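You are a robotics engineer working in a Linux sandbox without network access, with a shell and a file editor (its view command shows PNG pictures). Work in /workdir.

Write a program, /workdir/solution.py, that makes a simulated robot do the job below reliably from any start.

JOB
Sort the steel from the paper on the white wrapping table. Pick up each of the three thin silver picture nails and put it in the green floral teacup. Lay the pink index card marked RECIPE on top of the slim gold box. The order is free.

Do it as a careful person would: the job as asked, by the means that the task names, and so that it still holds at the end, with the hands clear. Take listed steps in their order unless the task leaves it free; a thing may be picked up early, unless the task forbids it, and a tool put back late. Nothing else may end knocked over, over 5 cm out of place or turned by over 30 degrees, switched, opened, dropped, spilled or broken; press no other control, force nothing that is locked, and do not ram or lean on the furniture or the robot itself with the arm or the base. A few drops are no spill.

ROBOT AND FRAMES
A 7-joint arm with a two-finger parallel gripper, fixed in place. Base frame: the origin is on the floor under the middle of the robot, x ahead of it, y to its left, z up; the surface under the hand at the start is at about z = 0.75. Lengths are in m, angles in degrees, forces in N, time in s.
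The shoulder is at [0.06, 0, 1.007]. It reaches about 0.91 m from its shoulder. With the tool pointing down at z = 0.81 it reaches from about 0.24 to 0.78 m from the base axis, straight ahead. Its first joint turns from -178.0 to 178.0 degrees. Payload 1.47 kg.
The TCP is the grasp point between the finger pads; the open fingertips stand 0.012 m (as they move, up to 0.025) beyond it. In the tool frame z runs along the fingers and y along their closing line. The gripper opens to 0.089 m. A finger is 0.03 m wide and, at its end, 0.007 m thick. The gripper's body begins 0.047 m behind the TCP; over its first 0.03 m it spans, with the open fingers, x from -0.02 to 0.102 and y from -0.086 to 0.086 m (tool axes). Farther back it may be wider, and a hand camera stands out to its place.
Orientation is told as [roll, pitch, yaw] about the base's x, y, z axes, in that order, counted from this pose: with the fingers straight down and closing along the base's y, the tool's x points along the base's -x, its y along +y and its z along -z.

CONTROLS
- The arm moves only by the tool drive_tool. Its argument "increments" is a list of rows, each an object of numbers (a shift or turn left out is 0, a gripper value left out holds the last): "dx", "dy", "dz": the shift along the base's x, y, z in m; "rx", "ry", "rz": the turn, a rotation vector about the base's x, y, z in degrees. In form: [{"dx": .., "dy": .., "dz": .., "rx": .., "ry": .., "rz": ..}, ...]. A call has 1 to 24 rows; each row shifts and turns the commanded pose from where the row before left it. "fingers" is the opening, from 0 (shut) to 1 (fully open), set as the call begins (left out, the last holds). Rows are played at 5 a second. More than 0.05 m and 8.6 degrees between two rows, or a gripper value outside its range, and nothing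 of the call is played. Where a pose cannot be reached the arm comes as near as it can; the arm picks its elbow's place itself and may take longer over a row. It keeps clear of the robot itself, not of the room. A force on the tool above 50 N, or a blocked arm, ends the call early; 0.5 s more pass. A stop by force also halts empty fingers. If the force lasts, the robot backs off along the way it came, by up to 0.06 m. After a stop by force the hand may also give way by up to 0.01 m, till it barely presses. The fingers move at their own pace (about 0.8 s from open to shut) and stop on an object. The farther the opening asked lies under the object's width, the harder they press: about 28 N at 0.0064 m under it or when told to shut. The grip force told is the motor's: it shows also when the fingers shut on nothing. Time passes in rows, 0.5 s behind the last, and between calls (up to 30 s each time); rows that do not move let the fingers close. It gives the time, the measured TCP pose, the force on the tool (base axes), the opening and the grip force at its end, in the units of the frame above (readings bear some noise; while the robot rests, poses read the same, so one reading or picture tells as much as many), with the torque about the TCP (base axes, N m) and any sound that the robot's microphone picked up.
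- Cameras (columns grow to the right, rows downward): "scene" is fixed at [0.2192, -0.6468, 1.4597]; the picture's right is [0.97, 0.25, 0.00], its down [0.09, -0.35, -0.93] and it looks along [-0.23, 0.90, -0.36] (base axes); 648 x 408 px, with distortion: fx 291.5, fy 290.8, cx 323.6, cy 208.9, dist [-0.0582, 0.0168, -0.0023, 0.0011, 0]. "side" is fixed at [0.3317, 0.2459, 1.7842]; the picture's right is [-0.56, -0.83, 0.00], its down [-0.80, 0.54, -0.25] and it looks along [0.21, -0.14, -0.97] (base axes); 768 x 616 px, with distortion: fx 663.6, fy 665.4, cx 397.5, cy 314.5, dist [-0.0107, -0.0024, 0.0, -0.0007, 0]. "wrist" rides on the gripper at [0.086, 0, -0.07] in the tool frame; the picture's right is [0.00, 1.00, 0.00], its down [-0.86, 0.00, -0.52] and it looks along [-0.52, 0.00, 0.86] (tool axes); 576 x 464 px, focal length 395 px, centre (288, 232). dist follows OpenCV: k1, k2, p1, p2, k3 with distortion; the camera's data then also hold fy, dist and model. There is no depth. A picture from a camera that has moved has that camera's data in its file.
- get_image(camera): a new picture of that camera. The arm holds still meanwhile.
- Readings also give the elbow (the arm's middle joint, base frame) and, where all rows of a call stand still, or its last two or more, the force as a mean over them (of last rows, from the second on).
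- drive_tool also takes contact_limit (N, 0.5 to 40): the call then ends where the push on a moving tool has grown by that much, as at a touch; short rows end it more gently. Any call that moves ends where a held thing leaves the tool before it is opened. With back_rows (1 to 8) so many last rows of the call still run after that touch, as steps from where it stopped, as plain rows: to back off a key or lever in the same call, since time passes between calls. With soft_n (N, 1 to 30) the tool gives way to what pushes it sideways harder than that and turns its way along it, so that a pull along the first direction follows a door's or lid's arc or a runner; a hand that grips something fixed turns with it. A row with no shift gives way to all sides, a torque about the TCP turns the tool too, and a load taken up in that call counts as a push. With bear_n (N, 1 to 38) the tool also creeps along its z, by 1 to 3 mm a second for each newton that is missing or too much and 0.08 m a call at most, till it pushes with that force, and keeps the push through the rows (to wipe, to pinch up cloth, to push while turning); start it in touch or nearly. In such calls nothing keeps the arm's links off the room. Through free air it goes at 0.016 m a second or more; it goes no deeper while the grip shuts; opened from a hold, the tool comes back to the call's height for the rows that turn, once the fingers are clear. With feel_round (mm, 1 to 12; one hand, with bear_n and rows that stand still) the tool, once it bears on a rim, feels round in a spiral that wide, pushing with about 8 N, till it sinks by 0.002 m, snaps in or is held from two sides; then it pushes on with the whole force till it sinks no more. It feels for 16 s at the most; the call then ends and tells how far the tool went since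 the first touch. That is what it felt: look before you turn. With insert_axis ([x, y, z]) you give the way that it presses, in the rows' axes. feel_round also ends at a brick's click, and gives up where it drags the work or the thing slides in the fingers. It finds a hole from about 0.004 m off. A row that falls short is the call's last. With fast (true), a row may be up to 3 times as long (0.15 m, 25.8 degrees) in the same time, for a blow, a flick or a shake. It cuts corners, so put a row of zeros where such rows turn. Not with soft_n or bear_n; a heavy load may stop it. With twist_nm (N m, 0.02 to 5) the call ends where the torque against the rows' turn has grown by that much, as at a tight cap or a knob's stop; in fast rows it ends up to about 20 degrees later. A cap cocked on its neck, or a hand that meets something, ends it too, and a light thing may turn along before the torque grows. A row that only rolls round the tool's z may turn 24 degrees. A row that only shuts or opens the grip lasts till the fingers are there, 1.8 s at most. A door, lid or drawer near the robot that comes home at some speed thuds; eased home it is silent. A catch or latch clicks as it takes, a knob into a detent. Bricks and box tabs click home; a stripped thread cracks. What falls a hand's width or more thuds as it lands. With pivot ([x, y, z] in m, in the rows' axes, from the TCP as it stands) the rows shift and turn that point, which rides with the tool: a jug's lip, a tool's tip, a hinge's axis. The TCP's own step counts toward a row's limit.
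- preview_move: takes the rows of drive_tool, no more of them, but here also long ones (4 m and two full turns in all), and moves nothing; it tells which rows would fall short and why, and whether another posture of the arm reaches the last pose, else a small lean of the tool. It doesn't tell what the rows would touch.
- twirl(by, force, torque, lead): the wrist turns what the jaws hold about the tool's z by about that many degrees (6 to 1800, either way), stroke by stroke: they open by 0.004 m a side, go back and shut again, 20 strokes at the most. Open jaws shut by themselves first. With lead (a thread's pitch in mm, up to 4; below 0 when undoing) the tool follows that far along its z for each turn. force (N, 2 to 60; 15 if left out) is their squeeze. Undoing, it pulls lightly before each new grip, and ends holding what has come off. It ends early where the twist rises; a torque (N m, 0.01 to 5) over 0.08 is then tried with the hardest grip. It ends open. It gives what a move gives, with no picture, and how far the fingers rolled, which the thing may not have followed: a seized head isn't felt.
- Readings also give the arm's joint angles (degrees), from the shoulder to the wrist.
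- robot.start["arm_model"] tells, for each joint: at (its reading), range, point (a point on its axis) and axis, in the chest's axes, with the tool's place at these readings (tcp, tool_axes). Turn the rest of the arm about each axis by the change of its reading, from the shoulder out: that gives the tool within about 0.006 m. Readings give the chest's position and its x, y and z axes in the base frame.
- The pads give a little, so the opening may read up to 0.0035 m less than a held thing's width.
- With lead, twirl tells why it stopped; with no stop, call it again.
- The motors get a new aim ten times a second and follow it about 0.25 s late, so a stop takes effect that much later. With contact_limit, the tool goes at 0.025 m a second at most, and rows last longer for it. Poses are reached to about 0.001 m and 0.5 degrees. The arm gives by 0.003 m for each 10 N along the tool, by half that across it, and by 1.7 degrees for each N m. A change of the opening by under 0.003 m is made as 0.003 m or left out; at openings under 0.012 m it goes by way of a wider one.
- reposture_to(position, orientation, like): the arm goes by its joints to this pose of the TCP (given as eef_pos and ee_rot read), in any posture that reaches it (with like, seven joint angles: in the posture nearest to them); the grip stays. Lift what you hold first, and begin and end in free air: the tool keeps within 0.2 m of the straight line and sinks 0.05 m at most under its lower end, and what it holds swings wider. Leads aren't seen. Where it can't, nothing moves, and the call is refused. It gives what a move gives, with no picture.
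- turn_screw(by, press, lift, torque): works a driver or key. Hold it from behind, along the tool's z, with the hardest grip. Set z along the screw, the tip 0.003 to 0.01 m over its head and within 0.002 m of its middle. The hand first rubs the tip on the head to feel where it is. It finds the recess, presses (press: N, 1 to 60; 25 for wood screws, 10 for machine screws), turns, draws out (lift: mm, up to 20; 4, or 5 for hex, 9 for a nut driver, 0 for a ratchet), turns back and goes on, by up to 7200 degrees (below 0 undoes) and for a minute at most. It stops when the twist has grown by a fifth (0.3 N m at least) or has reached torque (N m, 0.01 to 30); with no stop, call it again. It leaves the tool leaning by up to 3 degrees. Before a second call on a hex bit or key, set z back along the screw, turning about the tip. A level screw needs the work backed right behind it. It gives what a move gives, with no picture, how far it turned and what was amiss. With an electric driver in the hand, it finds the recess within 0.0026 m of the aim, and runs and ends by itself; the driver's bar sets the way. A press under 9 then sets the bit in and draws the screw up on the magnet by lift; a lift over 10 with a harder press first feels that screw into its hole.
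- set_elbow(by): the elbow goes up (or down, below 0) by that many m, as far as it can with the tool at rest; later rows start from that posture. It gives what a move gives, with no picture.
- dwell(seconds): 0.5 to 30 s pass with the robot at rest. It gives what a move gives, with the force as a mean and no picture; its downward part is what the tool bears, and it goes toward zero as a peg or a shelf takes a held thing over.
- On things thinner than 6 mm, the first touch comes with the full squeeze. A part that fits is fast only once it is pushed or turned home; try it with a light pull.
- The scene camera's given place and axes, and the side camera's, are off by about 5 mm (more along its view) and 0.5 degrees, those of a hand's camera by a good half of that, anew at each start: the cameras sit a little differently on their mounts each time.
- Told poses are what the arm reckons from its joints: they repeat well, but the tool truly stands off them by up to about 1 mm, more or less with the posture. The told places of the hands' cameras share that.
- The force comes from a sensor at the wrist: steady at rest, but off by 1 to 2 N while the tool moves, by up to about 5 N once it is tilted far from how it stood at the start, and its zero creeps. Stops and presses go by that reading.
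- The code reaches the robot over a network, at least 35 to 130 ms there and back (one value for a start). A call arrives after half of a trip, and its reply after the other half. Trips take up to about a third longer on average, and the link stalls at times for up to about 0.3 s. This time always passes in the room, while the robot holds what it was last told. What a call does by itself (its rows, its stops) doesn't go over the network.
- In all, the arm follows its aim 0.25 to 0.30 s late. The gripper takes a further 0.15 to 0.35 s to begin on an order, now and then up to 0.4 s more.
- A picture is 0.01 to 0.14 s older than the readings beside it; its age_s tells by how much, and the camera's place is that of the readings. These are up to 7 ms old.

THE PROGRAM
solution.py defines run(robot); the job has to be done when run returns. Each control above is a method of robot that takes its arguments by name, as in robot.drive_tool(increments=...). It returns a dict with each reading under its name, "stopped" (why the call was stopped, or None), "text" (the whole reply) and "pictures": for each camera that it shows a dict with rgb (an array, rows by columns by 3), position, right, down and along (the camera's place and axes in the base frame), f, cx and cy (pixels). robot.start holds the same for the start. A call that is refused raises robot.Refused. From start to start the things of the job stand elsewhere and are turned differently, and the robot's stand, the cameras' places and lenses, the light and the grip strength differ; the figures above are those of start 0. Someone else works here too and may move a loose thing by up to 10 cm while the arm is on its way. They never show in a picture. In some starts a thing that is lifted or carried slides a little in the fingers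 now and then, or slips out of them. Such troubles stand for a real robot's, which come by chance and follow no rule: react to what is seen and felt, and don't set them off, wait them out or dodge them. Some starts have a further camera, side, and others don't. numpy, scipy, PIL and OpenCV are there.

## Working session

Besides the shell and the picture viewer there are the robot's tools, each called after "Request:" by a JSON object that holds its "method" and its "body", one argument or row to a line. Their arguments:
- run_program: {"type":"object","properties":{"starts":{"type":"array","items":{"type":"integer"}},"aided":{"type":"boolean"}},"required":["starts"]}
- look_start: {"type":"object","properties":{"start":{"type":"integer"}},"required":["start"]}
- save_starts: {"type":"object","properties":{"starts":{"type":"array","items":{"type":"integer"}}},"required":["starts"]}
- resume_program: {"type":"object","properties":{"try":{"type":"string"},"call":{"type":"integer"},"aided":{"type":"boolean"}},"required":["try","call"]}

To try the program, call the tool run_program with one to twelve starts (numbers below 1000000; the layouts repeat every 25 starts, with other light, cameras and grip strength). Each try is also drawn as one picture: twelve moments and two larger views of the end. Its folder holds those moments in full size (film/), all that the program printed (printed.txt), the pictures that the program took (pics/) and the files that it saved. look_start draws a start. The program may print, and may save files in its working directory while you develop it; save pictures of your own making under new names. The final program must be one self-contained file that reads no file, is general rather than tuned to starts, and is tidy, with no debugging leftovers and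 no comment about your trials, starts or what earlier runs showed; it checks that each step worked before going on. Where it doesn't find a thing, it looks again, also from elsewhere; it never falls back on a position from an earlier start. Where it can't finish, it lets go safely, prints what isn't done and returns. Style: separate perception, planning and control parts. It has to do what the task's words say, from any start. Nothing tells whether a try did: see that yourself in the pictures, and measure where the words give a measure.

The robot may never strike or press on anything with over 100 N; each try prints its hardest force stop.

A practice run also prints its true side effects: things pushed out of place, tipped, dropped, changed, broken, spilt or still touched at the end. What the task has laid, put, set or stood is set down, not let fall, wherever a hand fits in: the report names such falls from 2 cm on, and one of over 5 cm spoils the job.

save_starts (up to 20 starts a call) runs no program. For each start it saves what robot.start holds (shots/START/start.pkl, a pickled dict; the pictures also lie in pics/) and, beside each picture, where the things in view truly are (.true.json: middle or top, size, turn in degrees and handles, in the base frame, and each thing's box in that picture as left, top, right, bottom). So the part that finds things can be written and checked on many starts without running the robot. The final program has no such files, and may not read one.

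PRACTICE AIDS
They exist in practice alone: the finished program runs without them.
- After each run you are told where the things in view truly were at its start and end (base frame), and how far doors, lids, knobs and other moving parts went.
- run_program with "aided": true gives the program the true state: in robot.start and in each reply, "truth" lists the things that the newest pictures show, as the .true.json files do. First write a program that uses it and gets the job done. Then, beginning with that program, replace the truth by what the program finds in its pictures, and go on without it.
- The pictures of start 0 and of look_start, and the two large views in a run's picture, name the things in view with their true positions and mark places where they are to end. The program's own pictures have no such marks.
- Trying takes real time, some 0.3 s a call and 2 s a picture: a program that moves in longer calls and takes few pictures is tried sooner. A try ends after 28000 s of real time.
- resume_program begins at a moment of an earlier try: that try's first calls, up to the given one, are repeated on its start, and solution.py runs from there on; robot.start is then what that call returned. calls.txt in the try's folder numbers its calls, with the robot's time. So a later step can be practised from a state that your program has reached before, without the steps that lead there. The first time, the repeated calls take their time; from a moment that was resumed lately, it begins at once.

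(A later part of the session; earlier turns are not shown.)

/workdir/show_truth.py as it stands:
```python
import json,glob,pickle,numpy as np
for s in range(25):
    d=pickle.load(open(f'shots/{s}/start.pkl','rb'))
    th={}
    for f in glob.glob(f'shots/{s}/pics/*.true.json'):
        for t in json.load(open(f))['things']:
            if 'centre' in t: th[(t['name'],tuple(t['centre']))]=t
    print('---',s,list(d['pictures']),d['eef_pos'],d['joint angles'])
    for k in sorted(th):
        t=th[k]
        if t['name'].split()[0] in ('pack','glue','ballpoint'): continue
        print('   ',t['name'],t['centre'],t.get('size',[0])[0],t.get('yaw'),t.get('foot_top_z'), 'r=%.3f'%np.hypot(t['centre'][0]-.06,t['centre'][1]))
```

View /workdir/view/side_0.jpg

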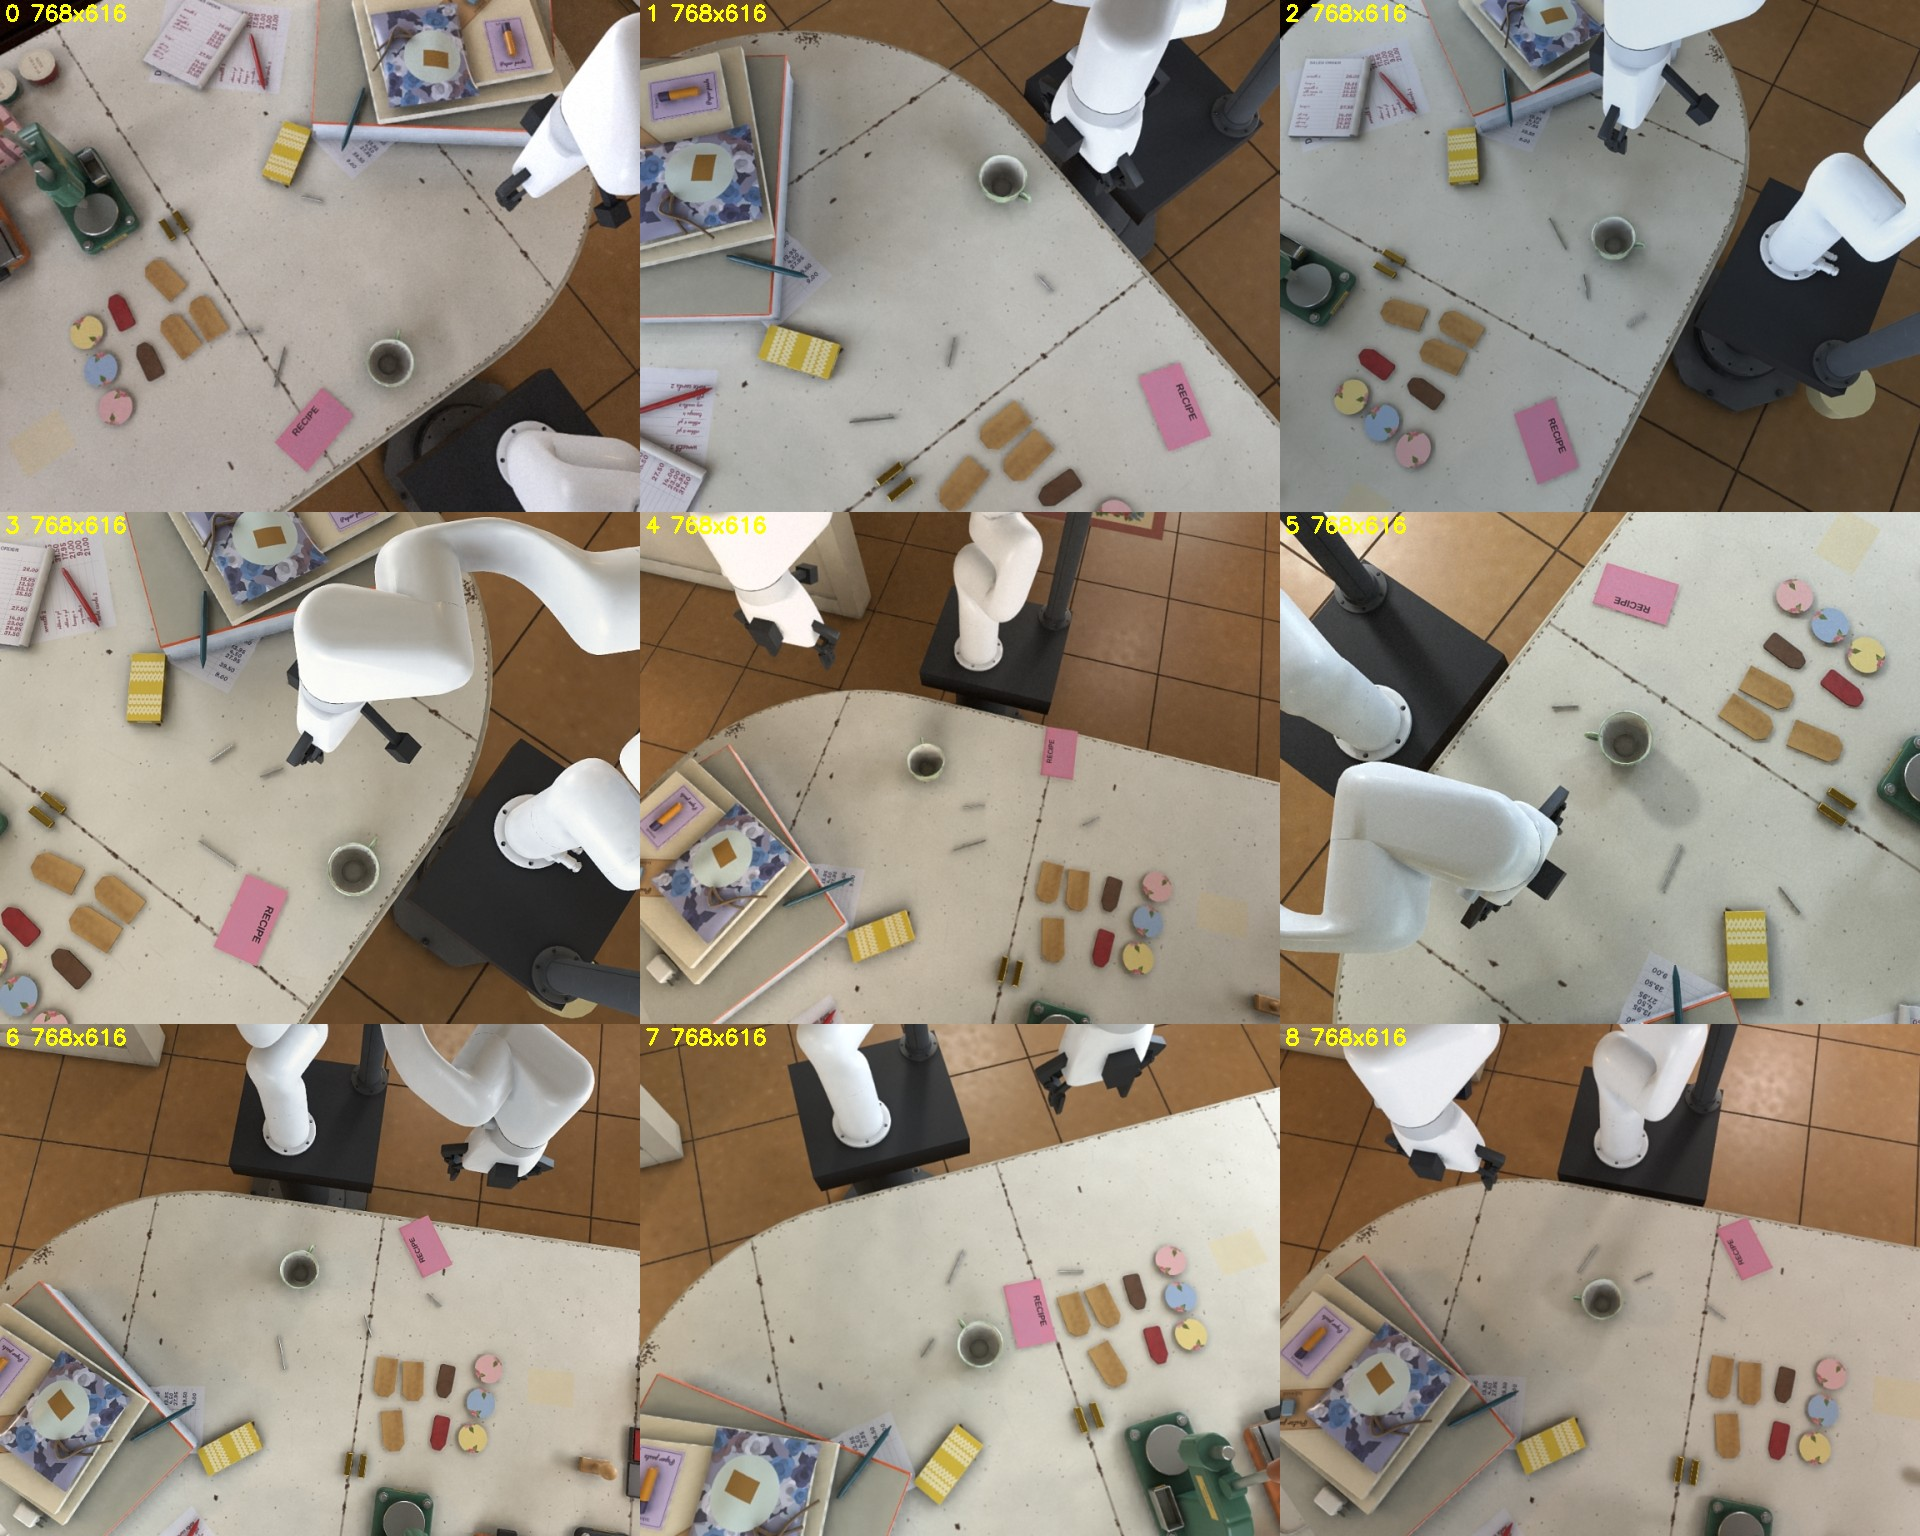

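View /workdir/view/wrist_0.jpg

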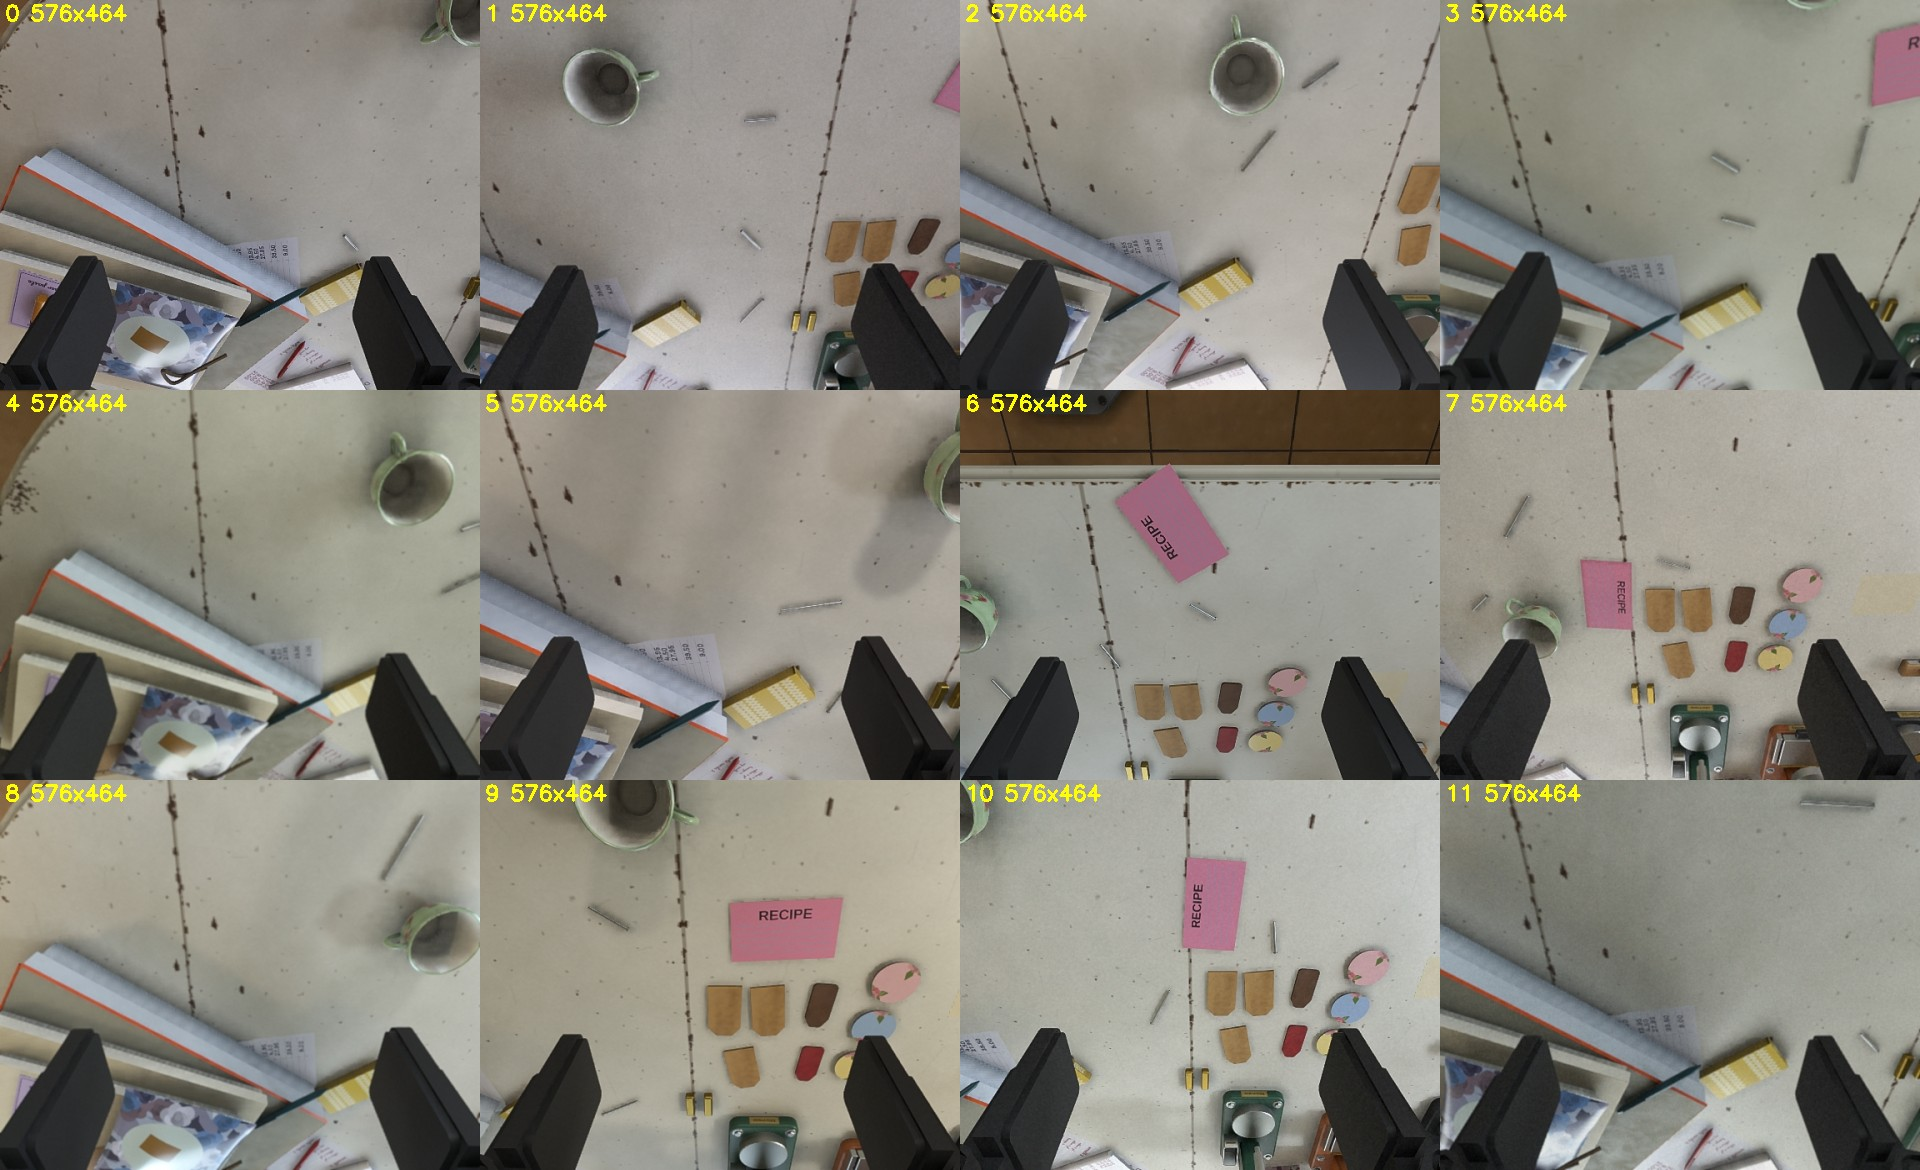

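View /workdir/view/side_18.jpg

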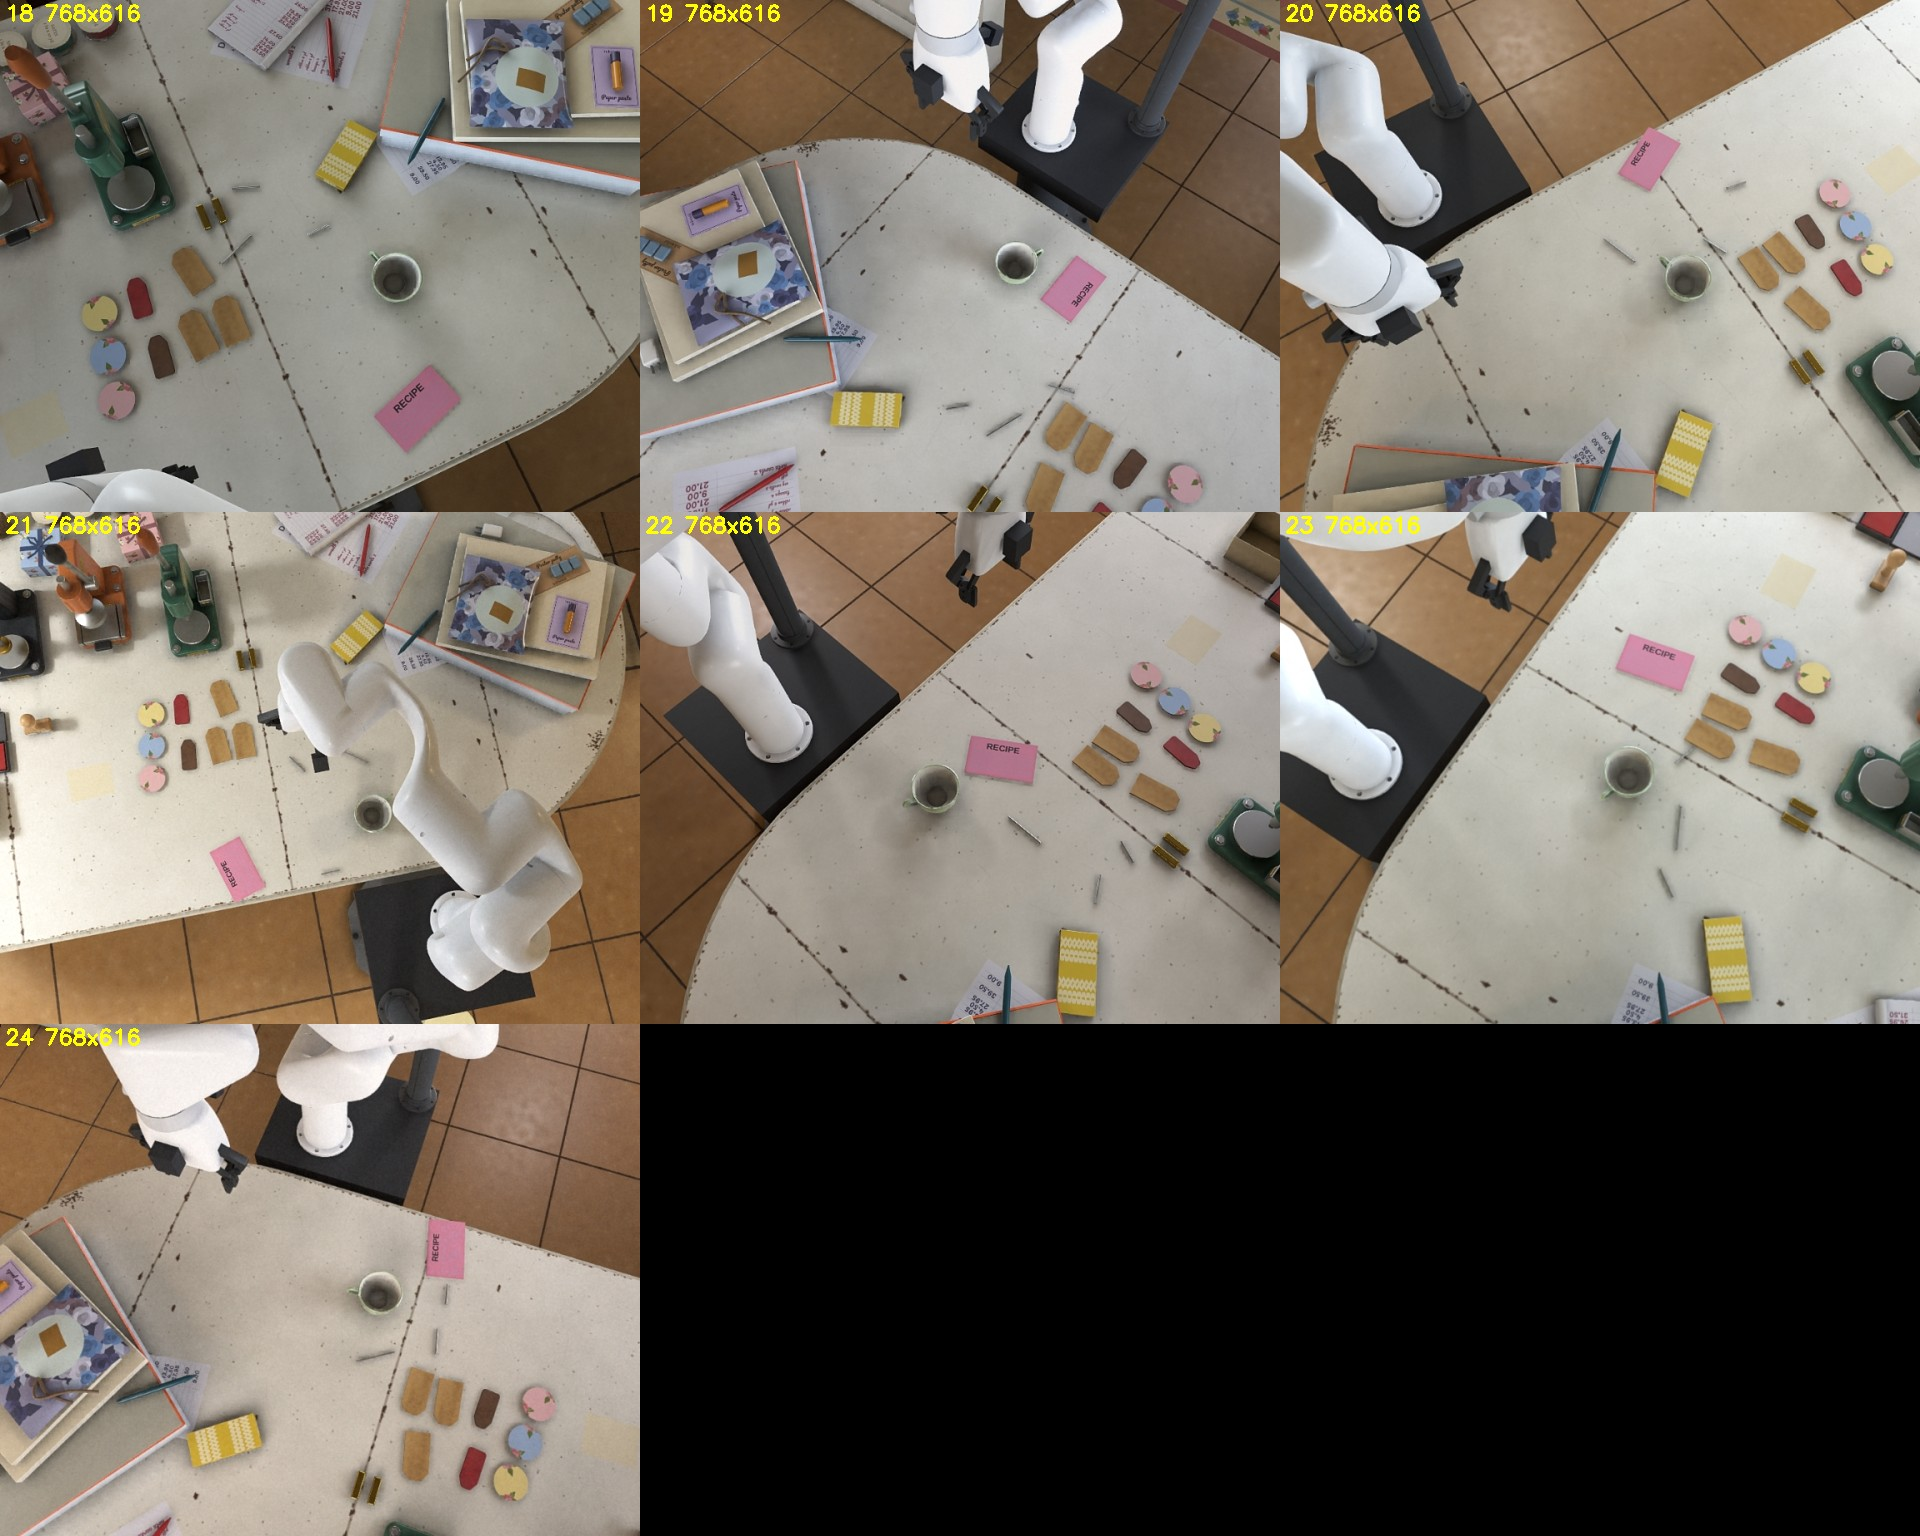

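View /workdir/view/scene_0.jpg

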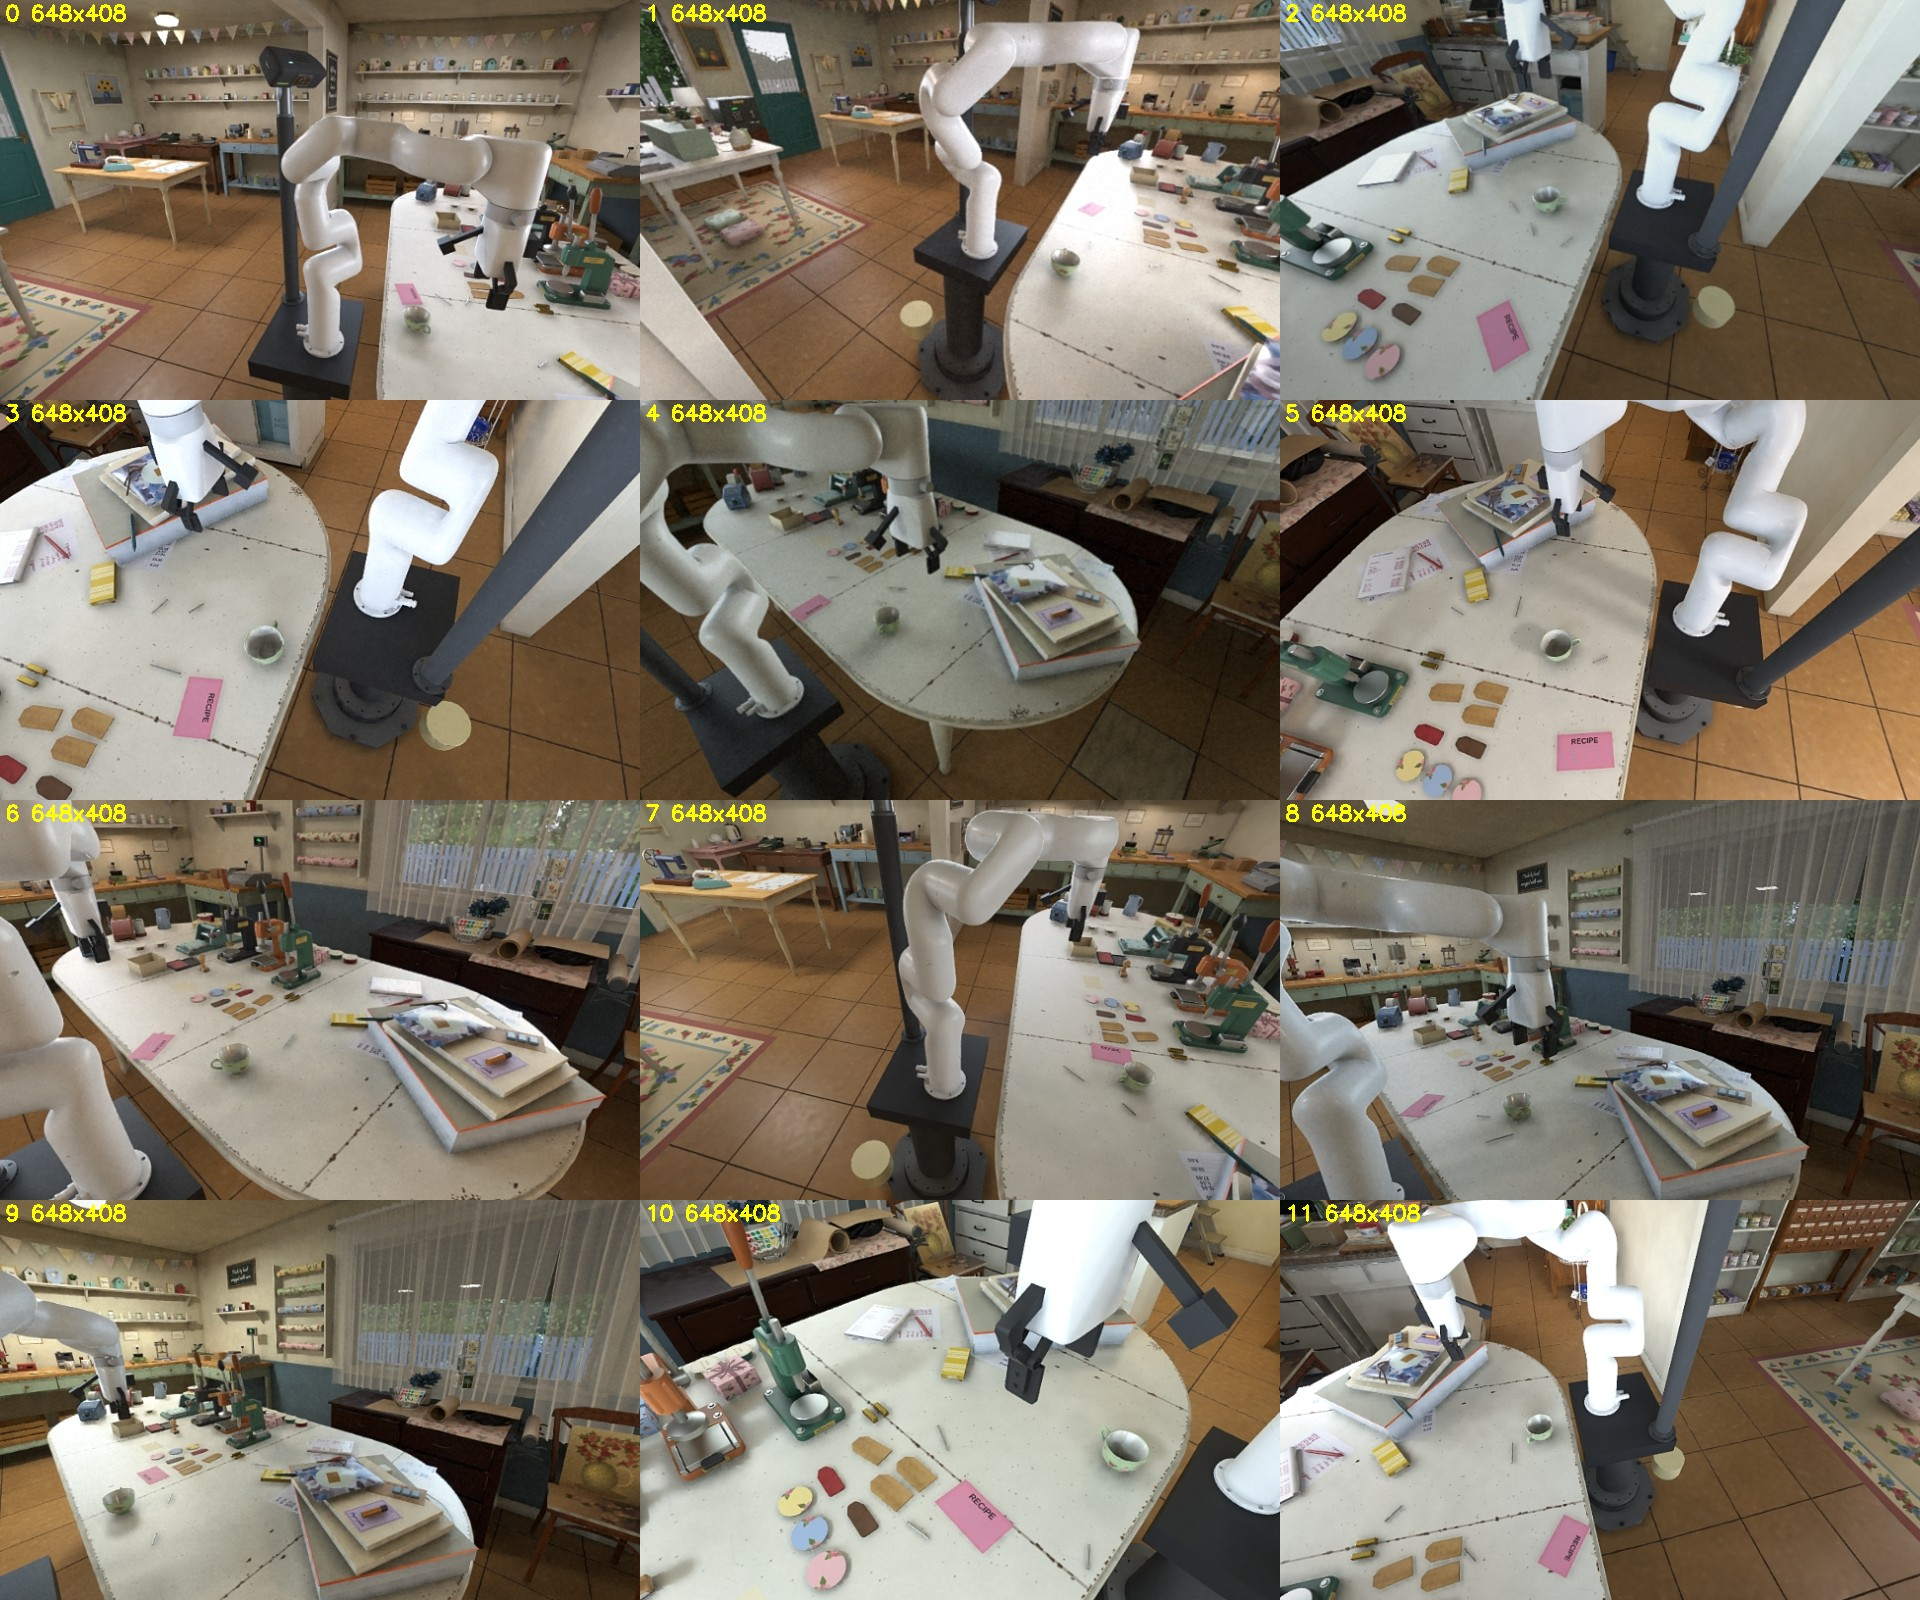

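```bash
cd /workdir
cat > devlib.py <<'E'
import numpy as np, cv2, pickle, json, glob
def project(p,P):
    d=P-np.array(p['position'])
    z=d@np.array(p['along']); x=d@np.array(p['right'])/z; y=d@np.array(p['down'])/z
    if 'dist' in p:
        k1,k2,p1,p2,k3=p['dist']; r=x*x+y*y
        g=1+k1*r+k2*r*r+k3*r**3
        x,y=x*g+2*p1*x*y+p2*(r+2*x*x), y*g+p1*(r+2*y*y)+2*p2*x*y
    u=p['cx']+p['f']*x; v=p['cy']+p.get('fy',p['f'])*y
    return np.stack([np.where(z>0,u,-1e3),np.where(z>0,v,-1e3)],-1)
def ortho(p,x0,x1,y0,y1,res,z=.75):
    xs=np.arange(x1,x0,-res); ys=np.arange(y1,y0,-res)
    P=np.stack(np.broadcast_arrays(xs[:,None],ys[None,:],z),-1)
    m=project(p,P).astype(np.float32)
    return cv2.remap(p['rgb'],m[...,0],m[...,1],cv2.INTER_CUBIC)
def start(s): return pickle.load(open(f'/workdir/shots/{s}/start.pkl','rb'))
def truth(s):
    th={}
    for f in glob.glob(f'/workdir/shots/{s}/pics/*.true.json'):
        for t in json.load(open(f))['things']:
            if 'centre' in t: th[(t['name'],tuple(t['centre']))]=t
    return list(th.values())
def save(name,rgb): cv2.imwrite(name,np.ascontiguousarray(rgb[...,::-1]))
E
python3 -c "
from devlib import *
d=start(21); res=.0012
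o=ortho(d['pictures']['side'],-.2,1.1,-.6,1.0,res)
for x in np.arange(-.2,1.11,.1):
    r=int((1.1-x)/res); cv2.line(o,(0,r),(o.shape[1],r),(0,160,255),1); cv2.putText(o,'%.1f'%x,(0,r),0,.5,(255,0,0),1)
for y in np.arange(-.6,1.01,.1):
    c=int((1.0-y)/res); cv2.line(o,(c,0),(c,o.shape[0]),(0,160,255),1); cv2.putText(o,'%.1f'%y,(c,15),0,.5,(255,0,0),1)
save('view/o.jpg',o)
for s in (0,1,5,18): print(start(s)['arm_model'])
"
```

```text
{'at': [-39.15, -17.83, 15.19, 110.36, 4.94, 86.9, 155.41], 'range': [[-175.0, 175.0], [-116.0, 118.0], [-175.0, 175.0], [-3.0, 181.0], [-175.0, 175.0], [-95.0, 178.0], [-175.0, 175.0]], 'point': [[0.06, 0.0, 0.0], [0.06, 0.0, 0.0], [-0.0096, 0.0567, 0.2789], [0.0365, 0.0369, 0.2944], [0.3531, -0.1033, 0.3531], [0.3531, -0.1033, 0.3531], [0.4222, -0.1348, 0.2561]], 'axis': [[0.0, 0.0, 1.0], [0.6314, 0.7755, 0.0], [-0.2375, 0.1934, 0.9519], [0.416, 0.9058, -0.0802], [0.9056, -0.4207, -0.054], [0.4215, 0.9068, 0.0058], [0.0025, 0.0052, -1.0]], 'slides': [False, False, False, False, False, False, False], 'tcp': [0.4226, -0.1341, 0.1063], 'tool_axes': [[-1.0, 0.0061, -0.0024], [0.0061, 1.0, 0.0052], [0.0025, 0.0052, -1.0]]}
{'at': [63.99, -35.05, -24.08, 121.26, -13.49, 91.38, -136.57], 'range': [[-175.0, 175.0], [-116.0, 118.0], [-175.0, 175.0], [-3.0, 181.0], [-175.0, 175.0], [-95.0, 178.0], [-175.0, 175.0]], 'point': [[0.06, 0.0, 0.0], [0.06, 0.0, 0.0], [-0.0138, -0.1512, 0.2399], [0.0227, -0.1254, 0.2674], [0.282, 0.0963, 0.3507], [0.282, 0.0963, 0.3507], [0.3369, 0.1487, 0.2536]], 'axis': [[0.0, 0.0, 1.0], [-0.8988, 0.4385, 0.0], [-0.2518, -0.5161, 0.8187], [-0.6741, 0.7005, 0.2343], [0.7242, 0.6892, 0.0233], [-0.6894, 0.7244, 0.001], [-0.0013, 0.0002, -1.0]], 'slides': [False, False, False, False, False, False, False], 'tcp': [0.3367,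 0.1488, 0.1038], 'tool_axes': [[-1.0, -0.0026, 0.0013], [-0.0026, 1.0, 0.0002], [-0.0013, 0.0002, -1.0]]}
{'at': [76.12, -51.68, -56.52, 125.78, -41.03, 89.3, -146.4], 'range': [[-175.0, 175.0], [-116.0, 118.0], [-175.0, 175.0], [-3.0, 181.0], [-175.0, 175.0], [-95.0, 178.0], [-175.0, 175.0]], 'point': [[0.06, 0.0, 0.0], [0.06, 0.0, 0.0], [0.0049, -0.2232, 0.1817], [0.0517, -0.2162, 0.2044], [0.3657, -0.0689, 0.2591], [0.3657, -0.0689, 0.2591], [0.4293, -0.0271, 0.1622]], 'axis': [[0.0, 0.0, 1.0], [-0.9708, 0.2399, 0.0], [-0.1882, -0.7617, 0.62], [-0.4115, 0.6344, 0.6544], [0.8335, 0.5524, -0.0114], [-0.5525, 0.8335, -0.0028], [0.0023, -0.0018, -1.0]], 'slides': [False, False, False, False, False, False, False], 'tcp': [0.4296, -0.0274, 0.0124], 'tool_axes': [[-1.0, 0.0011, -0.0023], [0.0011, 1.0, -0.0018], [0.0023, -0.0018, -1.0]]}
{'at': [63.26, -37.35, -25.47, 120.63, -15.16, 93.67, -138.54], 'range': [[-175.0, 175.0], [-116.0, 118.0], [-175.0, 175.0], [-3.0, 181.0], [-175.0, 175.0], [-95.0, 178.0], [-175.0, 175.0]], 'point': [[0.06, 0.0, 0.0], [0.06, 0.0, 0.0], [-0.02, -0.1588, 0.2329], [0.0171, -0.1353, 0.2617], [0.2828, 0.0727, 0.359], [0.2828, 0.0727, 0.359], [0.3399, 0.1232, 0.2622]], 'axis': [[0.0, 0.0, 1.0], [-0.8931, 0.4499, 0.0], [-0.2729, -0.5418, 0.7949], [-0.6524, 0.7115, 0.2609], [0.7474, 0.6611, 0.0663], [-0.6625, 0.749, -0.0001], [0.0018, 0.0015, -1.0]], 'slides': [False, False, False, False, False, False, False], 'tcp': [0.3402, 0.1234, 0.1124], 'tool_axes': [[-1.0, -0.0006, -0.0018], [-0.0006, 1.0, 0.0015], [0.0018, 0.0015, -1.0]]}
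```

View /workdir/view/o.jpg

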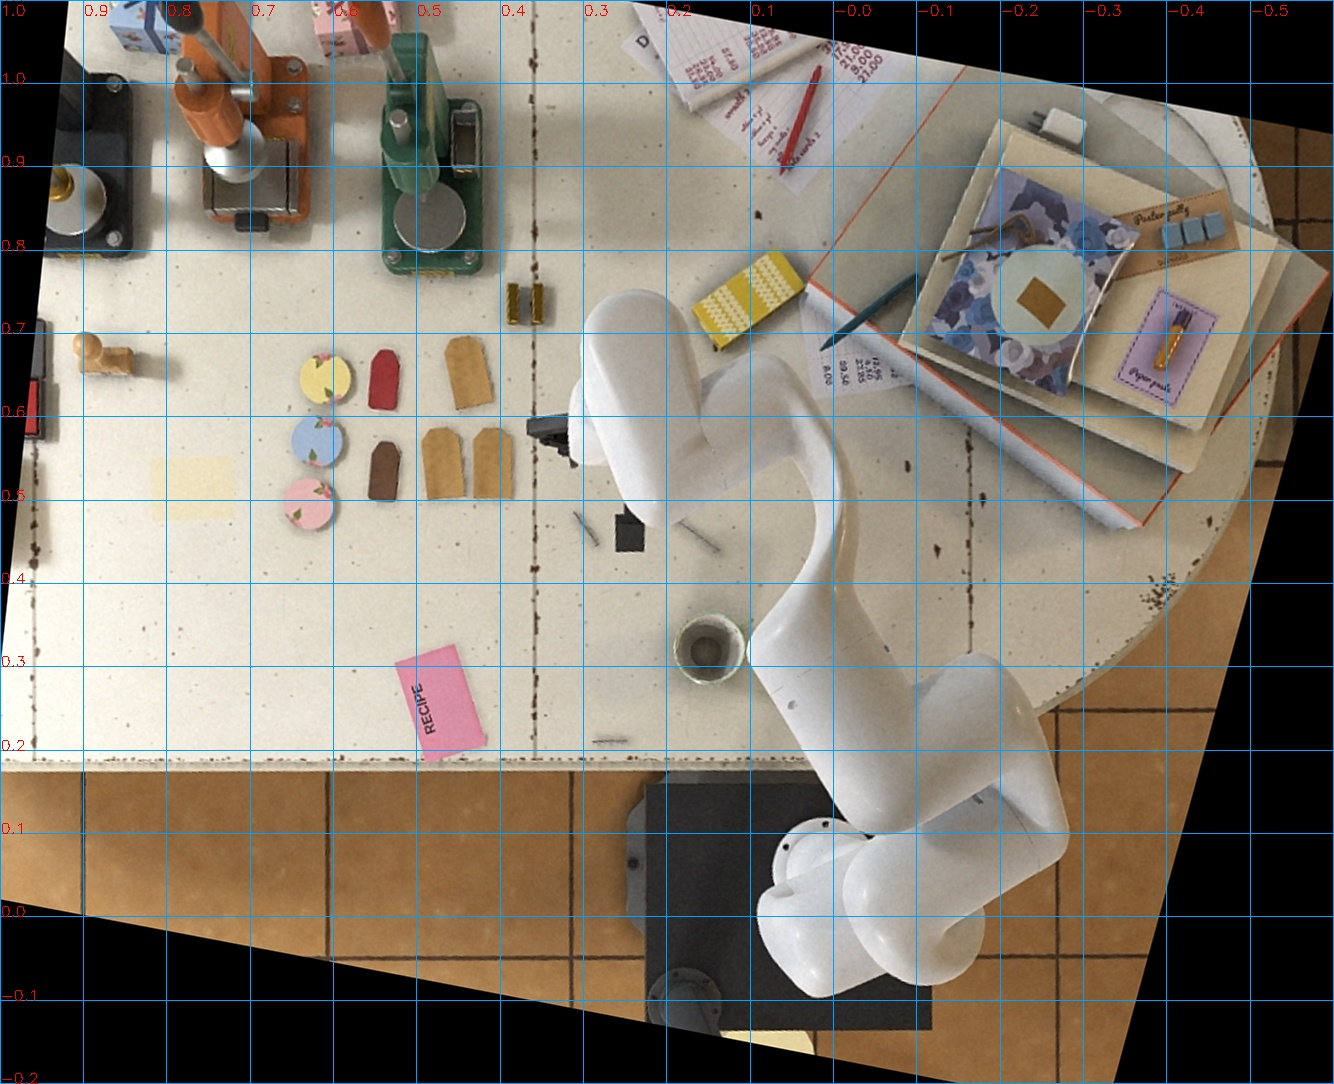

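```bash
cd /workdir
cat > exp_head.py <<'E'
import numpy as np, cv2, pickle
from scipy.spatial.transform import Rotation as Rot
R0=np.diag([-1.,1,-1])
def rpy(r,p,y): return Rot.from_euler('xyz',[r,p,y],degrees=True).as_matrix()@R0
def torpy(R): return Rot.from_matrix(R@R0.T).as_euler('xyz',degrees=True)
class A:
    def __init__(s,robot): s.r=robot; s.last=robot.start; s.n=0
    @property
    def p(s): return np.array(s.last['eef_pos'])
    @property
    def R(s): return rpy(*s.last['ee_rot'])
    def show(s,tag=''):
        l=s.last; print(tag,'t',l['time'],l['eef_pos'],l['ee_rot'],'F',l['force'],'T',l['torque'],'w',l['gripper_width'],l['grasp_force'],'q',l['joint angles'],'stop:',l['stopped'])
    def go(s,p,R=None,fingers=None,step=.04,astep=8,tag='',**kw):
        R=s.R if R is None else R
        d=np.array(p)-s.p; w=Rot.from_matrix(R@s.R.T).as_rotvec(degrees=True)
        n=int(max(1,np.ceil(np.linalg.norm(d)/step),np.ceil(np.linalg.norm(w)/astep)))
        row=dict(zip(('dx','dy','dz','rx','ry','rz'),map(float,np.r_[d,w]/n)))
        while n>0:
            k=min(n,24); n-=k
            rows=[dict(row) for _ in range(k)]
            if fingers is not None: rows[0]['fingers']=fingers
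            s.last=s.r.drive_tool(increments=rows,**kw)
            if s.last['stopped']: break
        s.show(tag+' ->'+str(np.round(p,4)))
        return s.last
    def grip(s,f):
        s.last=s.r.drive_tool(increments=[{'fingers':f}]); s.show('grip %.3f'%f)
    def pic(s,name,cams=('wrist',)):
        for c in cams:
            r=s.r.get_image(camera=c)
            pickle.dump(r,open(f'{name}_{c}.pkl','wb'))
        return r
    def thing(s,name,r=None):
        return [t for t in (r or s.r.start)['truth'] if t['name']==name]
E
cat > exp_1.py <<'E'
def run(robot):
    a=A(robot)
    print(robot.start.keys())
    cup=np.array(a.thing('floral teacup')[0]['centre']); card=a.thing('index card')[0]
    a.go([.42,.2,1.15],rpy(0,0,0)); print(a.last['text']); print(a.last.keys(), a.last['pictures'].keys())
    a.go([.40,.2,1.15],rpy(0,30,0)); a.pic('s1')
    a.go([.60,.2,1.10],rpy(0,20,0)); a.pic('s2')
    # finger lengths
    for f in (1,.6,.3,.15,0):
        a.go([.42,.0,.80],rpy(0,0,0),fingers=f)
        a.go([.42,.0,.755],contact_limit=3,step=.005,tag='touch')
        print(a.last['text'])
        a.last=robot.dwell(seconds=.5); a.show('dwell')
        a.pic('f%d'%(f*100),('wrist','scene'))
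    a.go([.42,.0,.9],fingers=1)
    a.go([cup[0]+.04,cup[1],.86],rpy(0,0,0)); a.pic('cup1')
    a.go([cup[0]+.07,cup[1],.88],rpy(0,25,0)); a.pic('cup2')
    c=card['centre']
    a.go([c[0],c[1],.9],rpy(0,0,0)); a.pic('card0')
    a.go([.17,.45,.83],rpy(0,0,0)); a.pic('edge0')
    a.go([.14,.45,.80],rpy(0,-30,0)); a.pic('edge1')
    a.go([.25,.45,.9],rpy(0,0,0))
E
cat exp_head.py exp_1.py > solution.py
```

```text
(no output)
```

Request:
{"method": "run_program", "body": {
  "starts": [10],
  "aided": true
}}

```text
start 10: the program crashed; ended at 5 s after 6 calls; force stops 0; side effects: none; picture: runs/003_start10/film.png
truly, at the start (base frame, m): picture nail middle [0.451, 0.523, 0.752], turned -171.0 degrees; floral teacup middle [0.287, 0.137, 0.778], turned -16.0 degrees; picture nail middle [0.221, 0.356, 0.752], turned -63.0 degrees; picture nail middle [0.576, 0.35, 0.752], turned 154.0 degrees; index card middle [0.407, 0.432, 0.751], turned 176.0 degrees; slim gold box middle [0.745, 0.143, 0.758], turned -54.0 degrees; wooden gift tag middle [0.55, 0.45, 0.752], turned -90.0 degrees; wooden gift tag middle [0.55, 0.51, 0.752], turned -84.0 degrees; leather key fob middle [0.54, 0.58, 0.752], turned -95.0 degrees
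truly, at the end (base frame, m): picture nail middle [0.451, 0.523, 0.752], turned -171.0 degrees; floral teacup middle [0.287, 0.137, 0.778], turned -16.0 degrees; picture nail middle [0.221, 0.356, 0.752], turned -63.0 degrees; picture nail middle [0.576, 0.35, 0.752], turned 154.0 degrees; index card middle [0.407, 0.432, 0.751], turned 176.0 degrees; slim gold box middle [0.745, 0.143, 0.758], turned -54.0 degrees; ballpoint pen middle [0.701, 0.016, 0.833], turned -52.0 degrees; wooden gift tag middle [0.55, 0.45, 0.752], turned -90.0 degrees
dict_keys(['stopped', 'text', 'time', 'eef_pos', 'ee_rot', 'force', 'torque', 'gripper_width', 'grasp_force', 'joint angles', 'elbow', 'chest position', 'chest axes', 'truth', 'pictures', 'arm_model'])
 ->[0.42 0.2  1.15] t 1.8 [0.4196, 0.2, 1.1494] [0.1, 0.0, 0.0] F [-0.4, 0.1, -0.1] T [0.0, -0.06, 0.0] w 0.0888 0.0 q [42.8, -11.1, -11.8, 98.5, -2.2, 92.4, -148.9] stop: None
time: 1.8
eef_pos: [0.4196, 0.2, 1.1494]
ee_rot: [0.1, 0.0, 0.0]
force: [-0.4, 0.1, -0.1]
torque: [0.0, -0.06, 0.0]
gripper_width: 0.0888
grasp_force: 0.0
joint angles: [42.8, -11.1, -11.8, 98.5, -2.2, 92.4, -148.9]
elbow: [0.063, -0.012, 1.3039]
joints allow a turn about the tool's z of: [330.0, -30.0]
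chest position: [-0.0, 0.0001, 1.0069]
chest axes: [[1.0, 0.0, 0.0], [0.0, 1.0, -0.0001], [0.0, 0.0001, 1.0]]
dict_keys(['stopped', 'text', 'time', 'eef_pos', 'ee_rot', 'force', 'torque', 'gripper_width', 'grasp_force', 'joint angles', 'elbow', "joints allow a turn about the tool's z of", 'chest position', 'chest axes', 'truth', 'pictures']) dict_keys([])
 ->[0.4  0.2  1.15] t 3.2 [0.4007, 0.2003, 1.1513] [0.2, 29.6, 0.1] F [-0.5, -0.1, 0.8] T [0.04, -0.15, -0.02] w 0.0888 0.0 q [36.9, 10.7, -17.4, 73.4, 15.1, 123.7, -155.7] stop: None
 ->[0.6 0.2 1.1] t 5.2 [0.5361, 0.1995, 1.1146] [-0.2, 23.5, 0.0] F [-0.6, -0.6, 0.0] T [0.07, -0.11, -0.03] w 0.0888 0.0 q [21.6, 44.7, -11.6, 25.5, 17.2, 132.5, -159.2] stop: None
Traceback (most recent call last):
  File "solution.py", line 45, in run
    a.go([.42,.0,.80],rpy(0,0,0),fingers=f)
    ~~~~^^^^^^^^^^^^^^^^^^^^^^^^^^^^^^^^^^^
  File "solution.py", line 23, in go
    s.last=s.r.drive_tool(increments=rows,**kw)
           ~~~~~~~~~~~~~~^^^^^^^^^^^^^^^^^^^^^^
Refused: a row must be an object with the names that the interface gives
```

```bash
cd /workdir; python3 - <<'E'
s=open('exp_head.py').read()
s=s.replace("if fingers is not None: rows[0]['fingers']=fingers","if fingers is not None: kw['fingers']=fingers")
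s=s.replace("increments=[{'fingers':f}])","increments=[{'dx':0}],fingers=f)")
open('exp_head.py','w').write(s)
E
cat exp_head.py exp_1.py > solution.py; ls runs/*
```

```text
calls.txt
film
film.png
pics
printed.txt
s1_wrist.pkl
s2_wrist.pkl
solution.py
```

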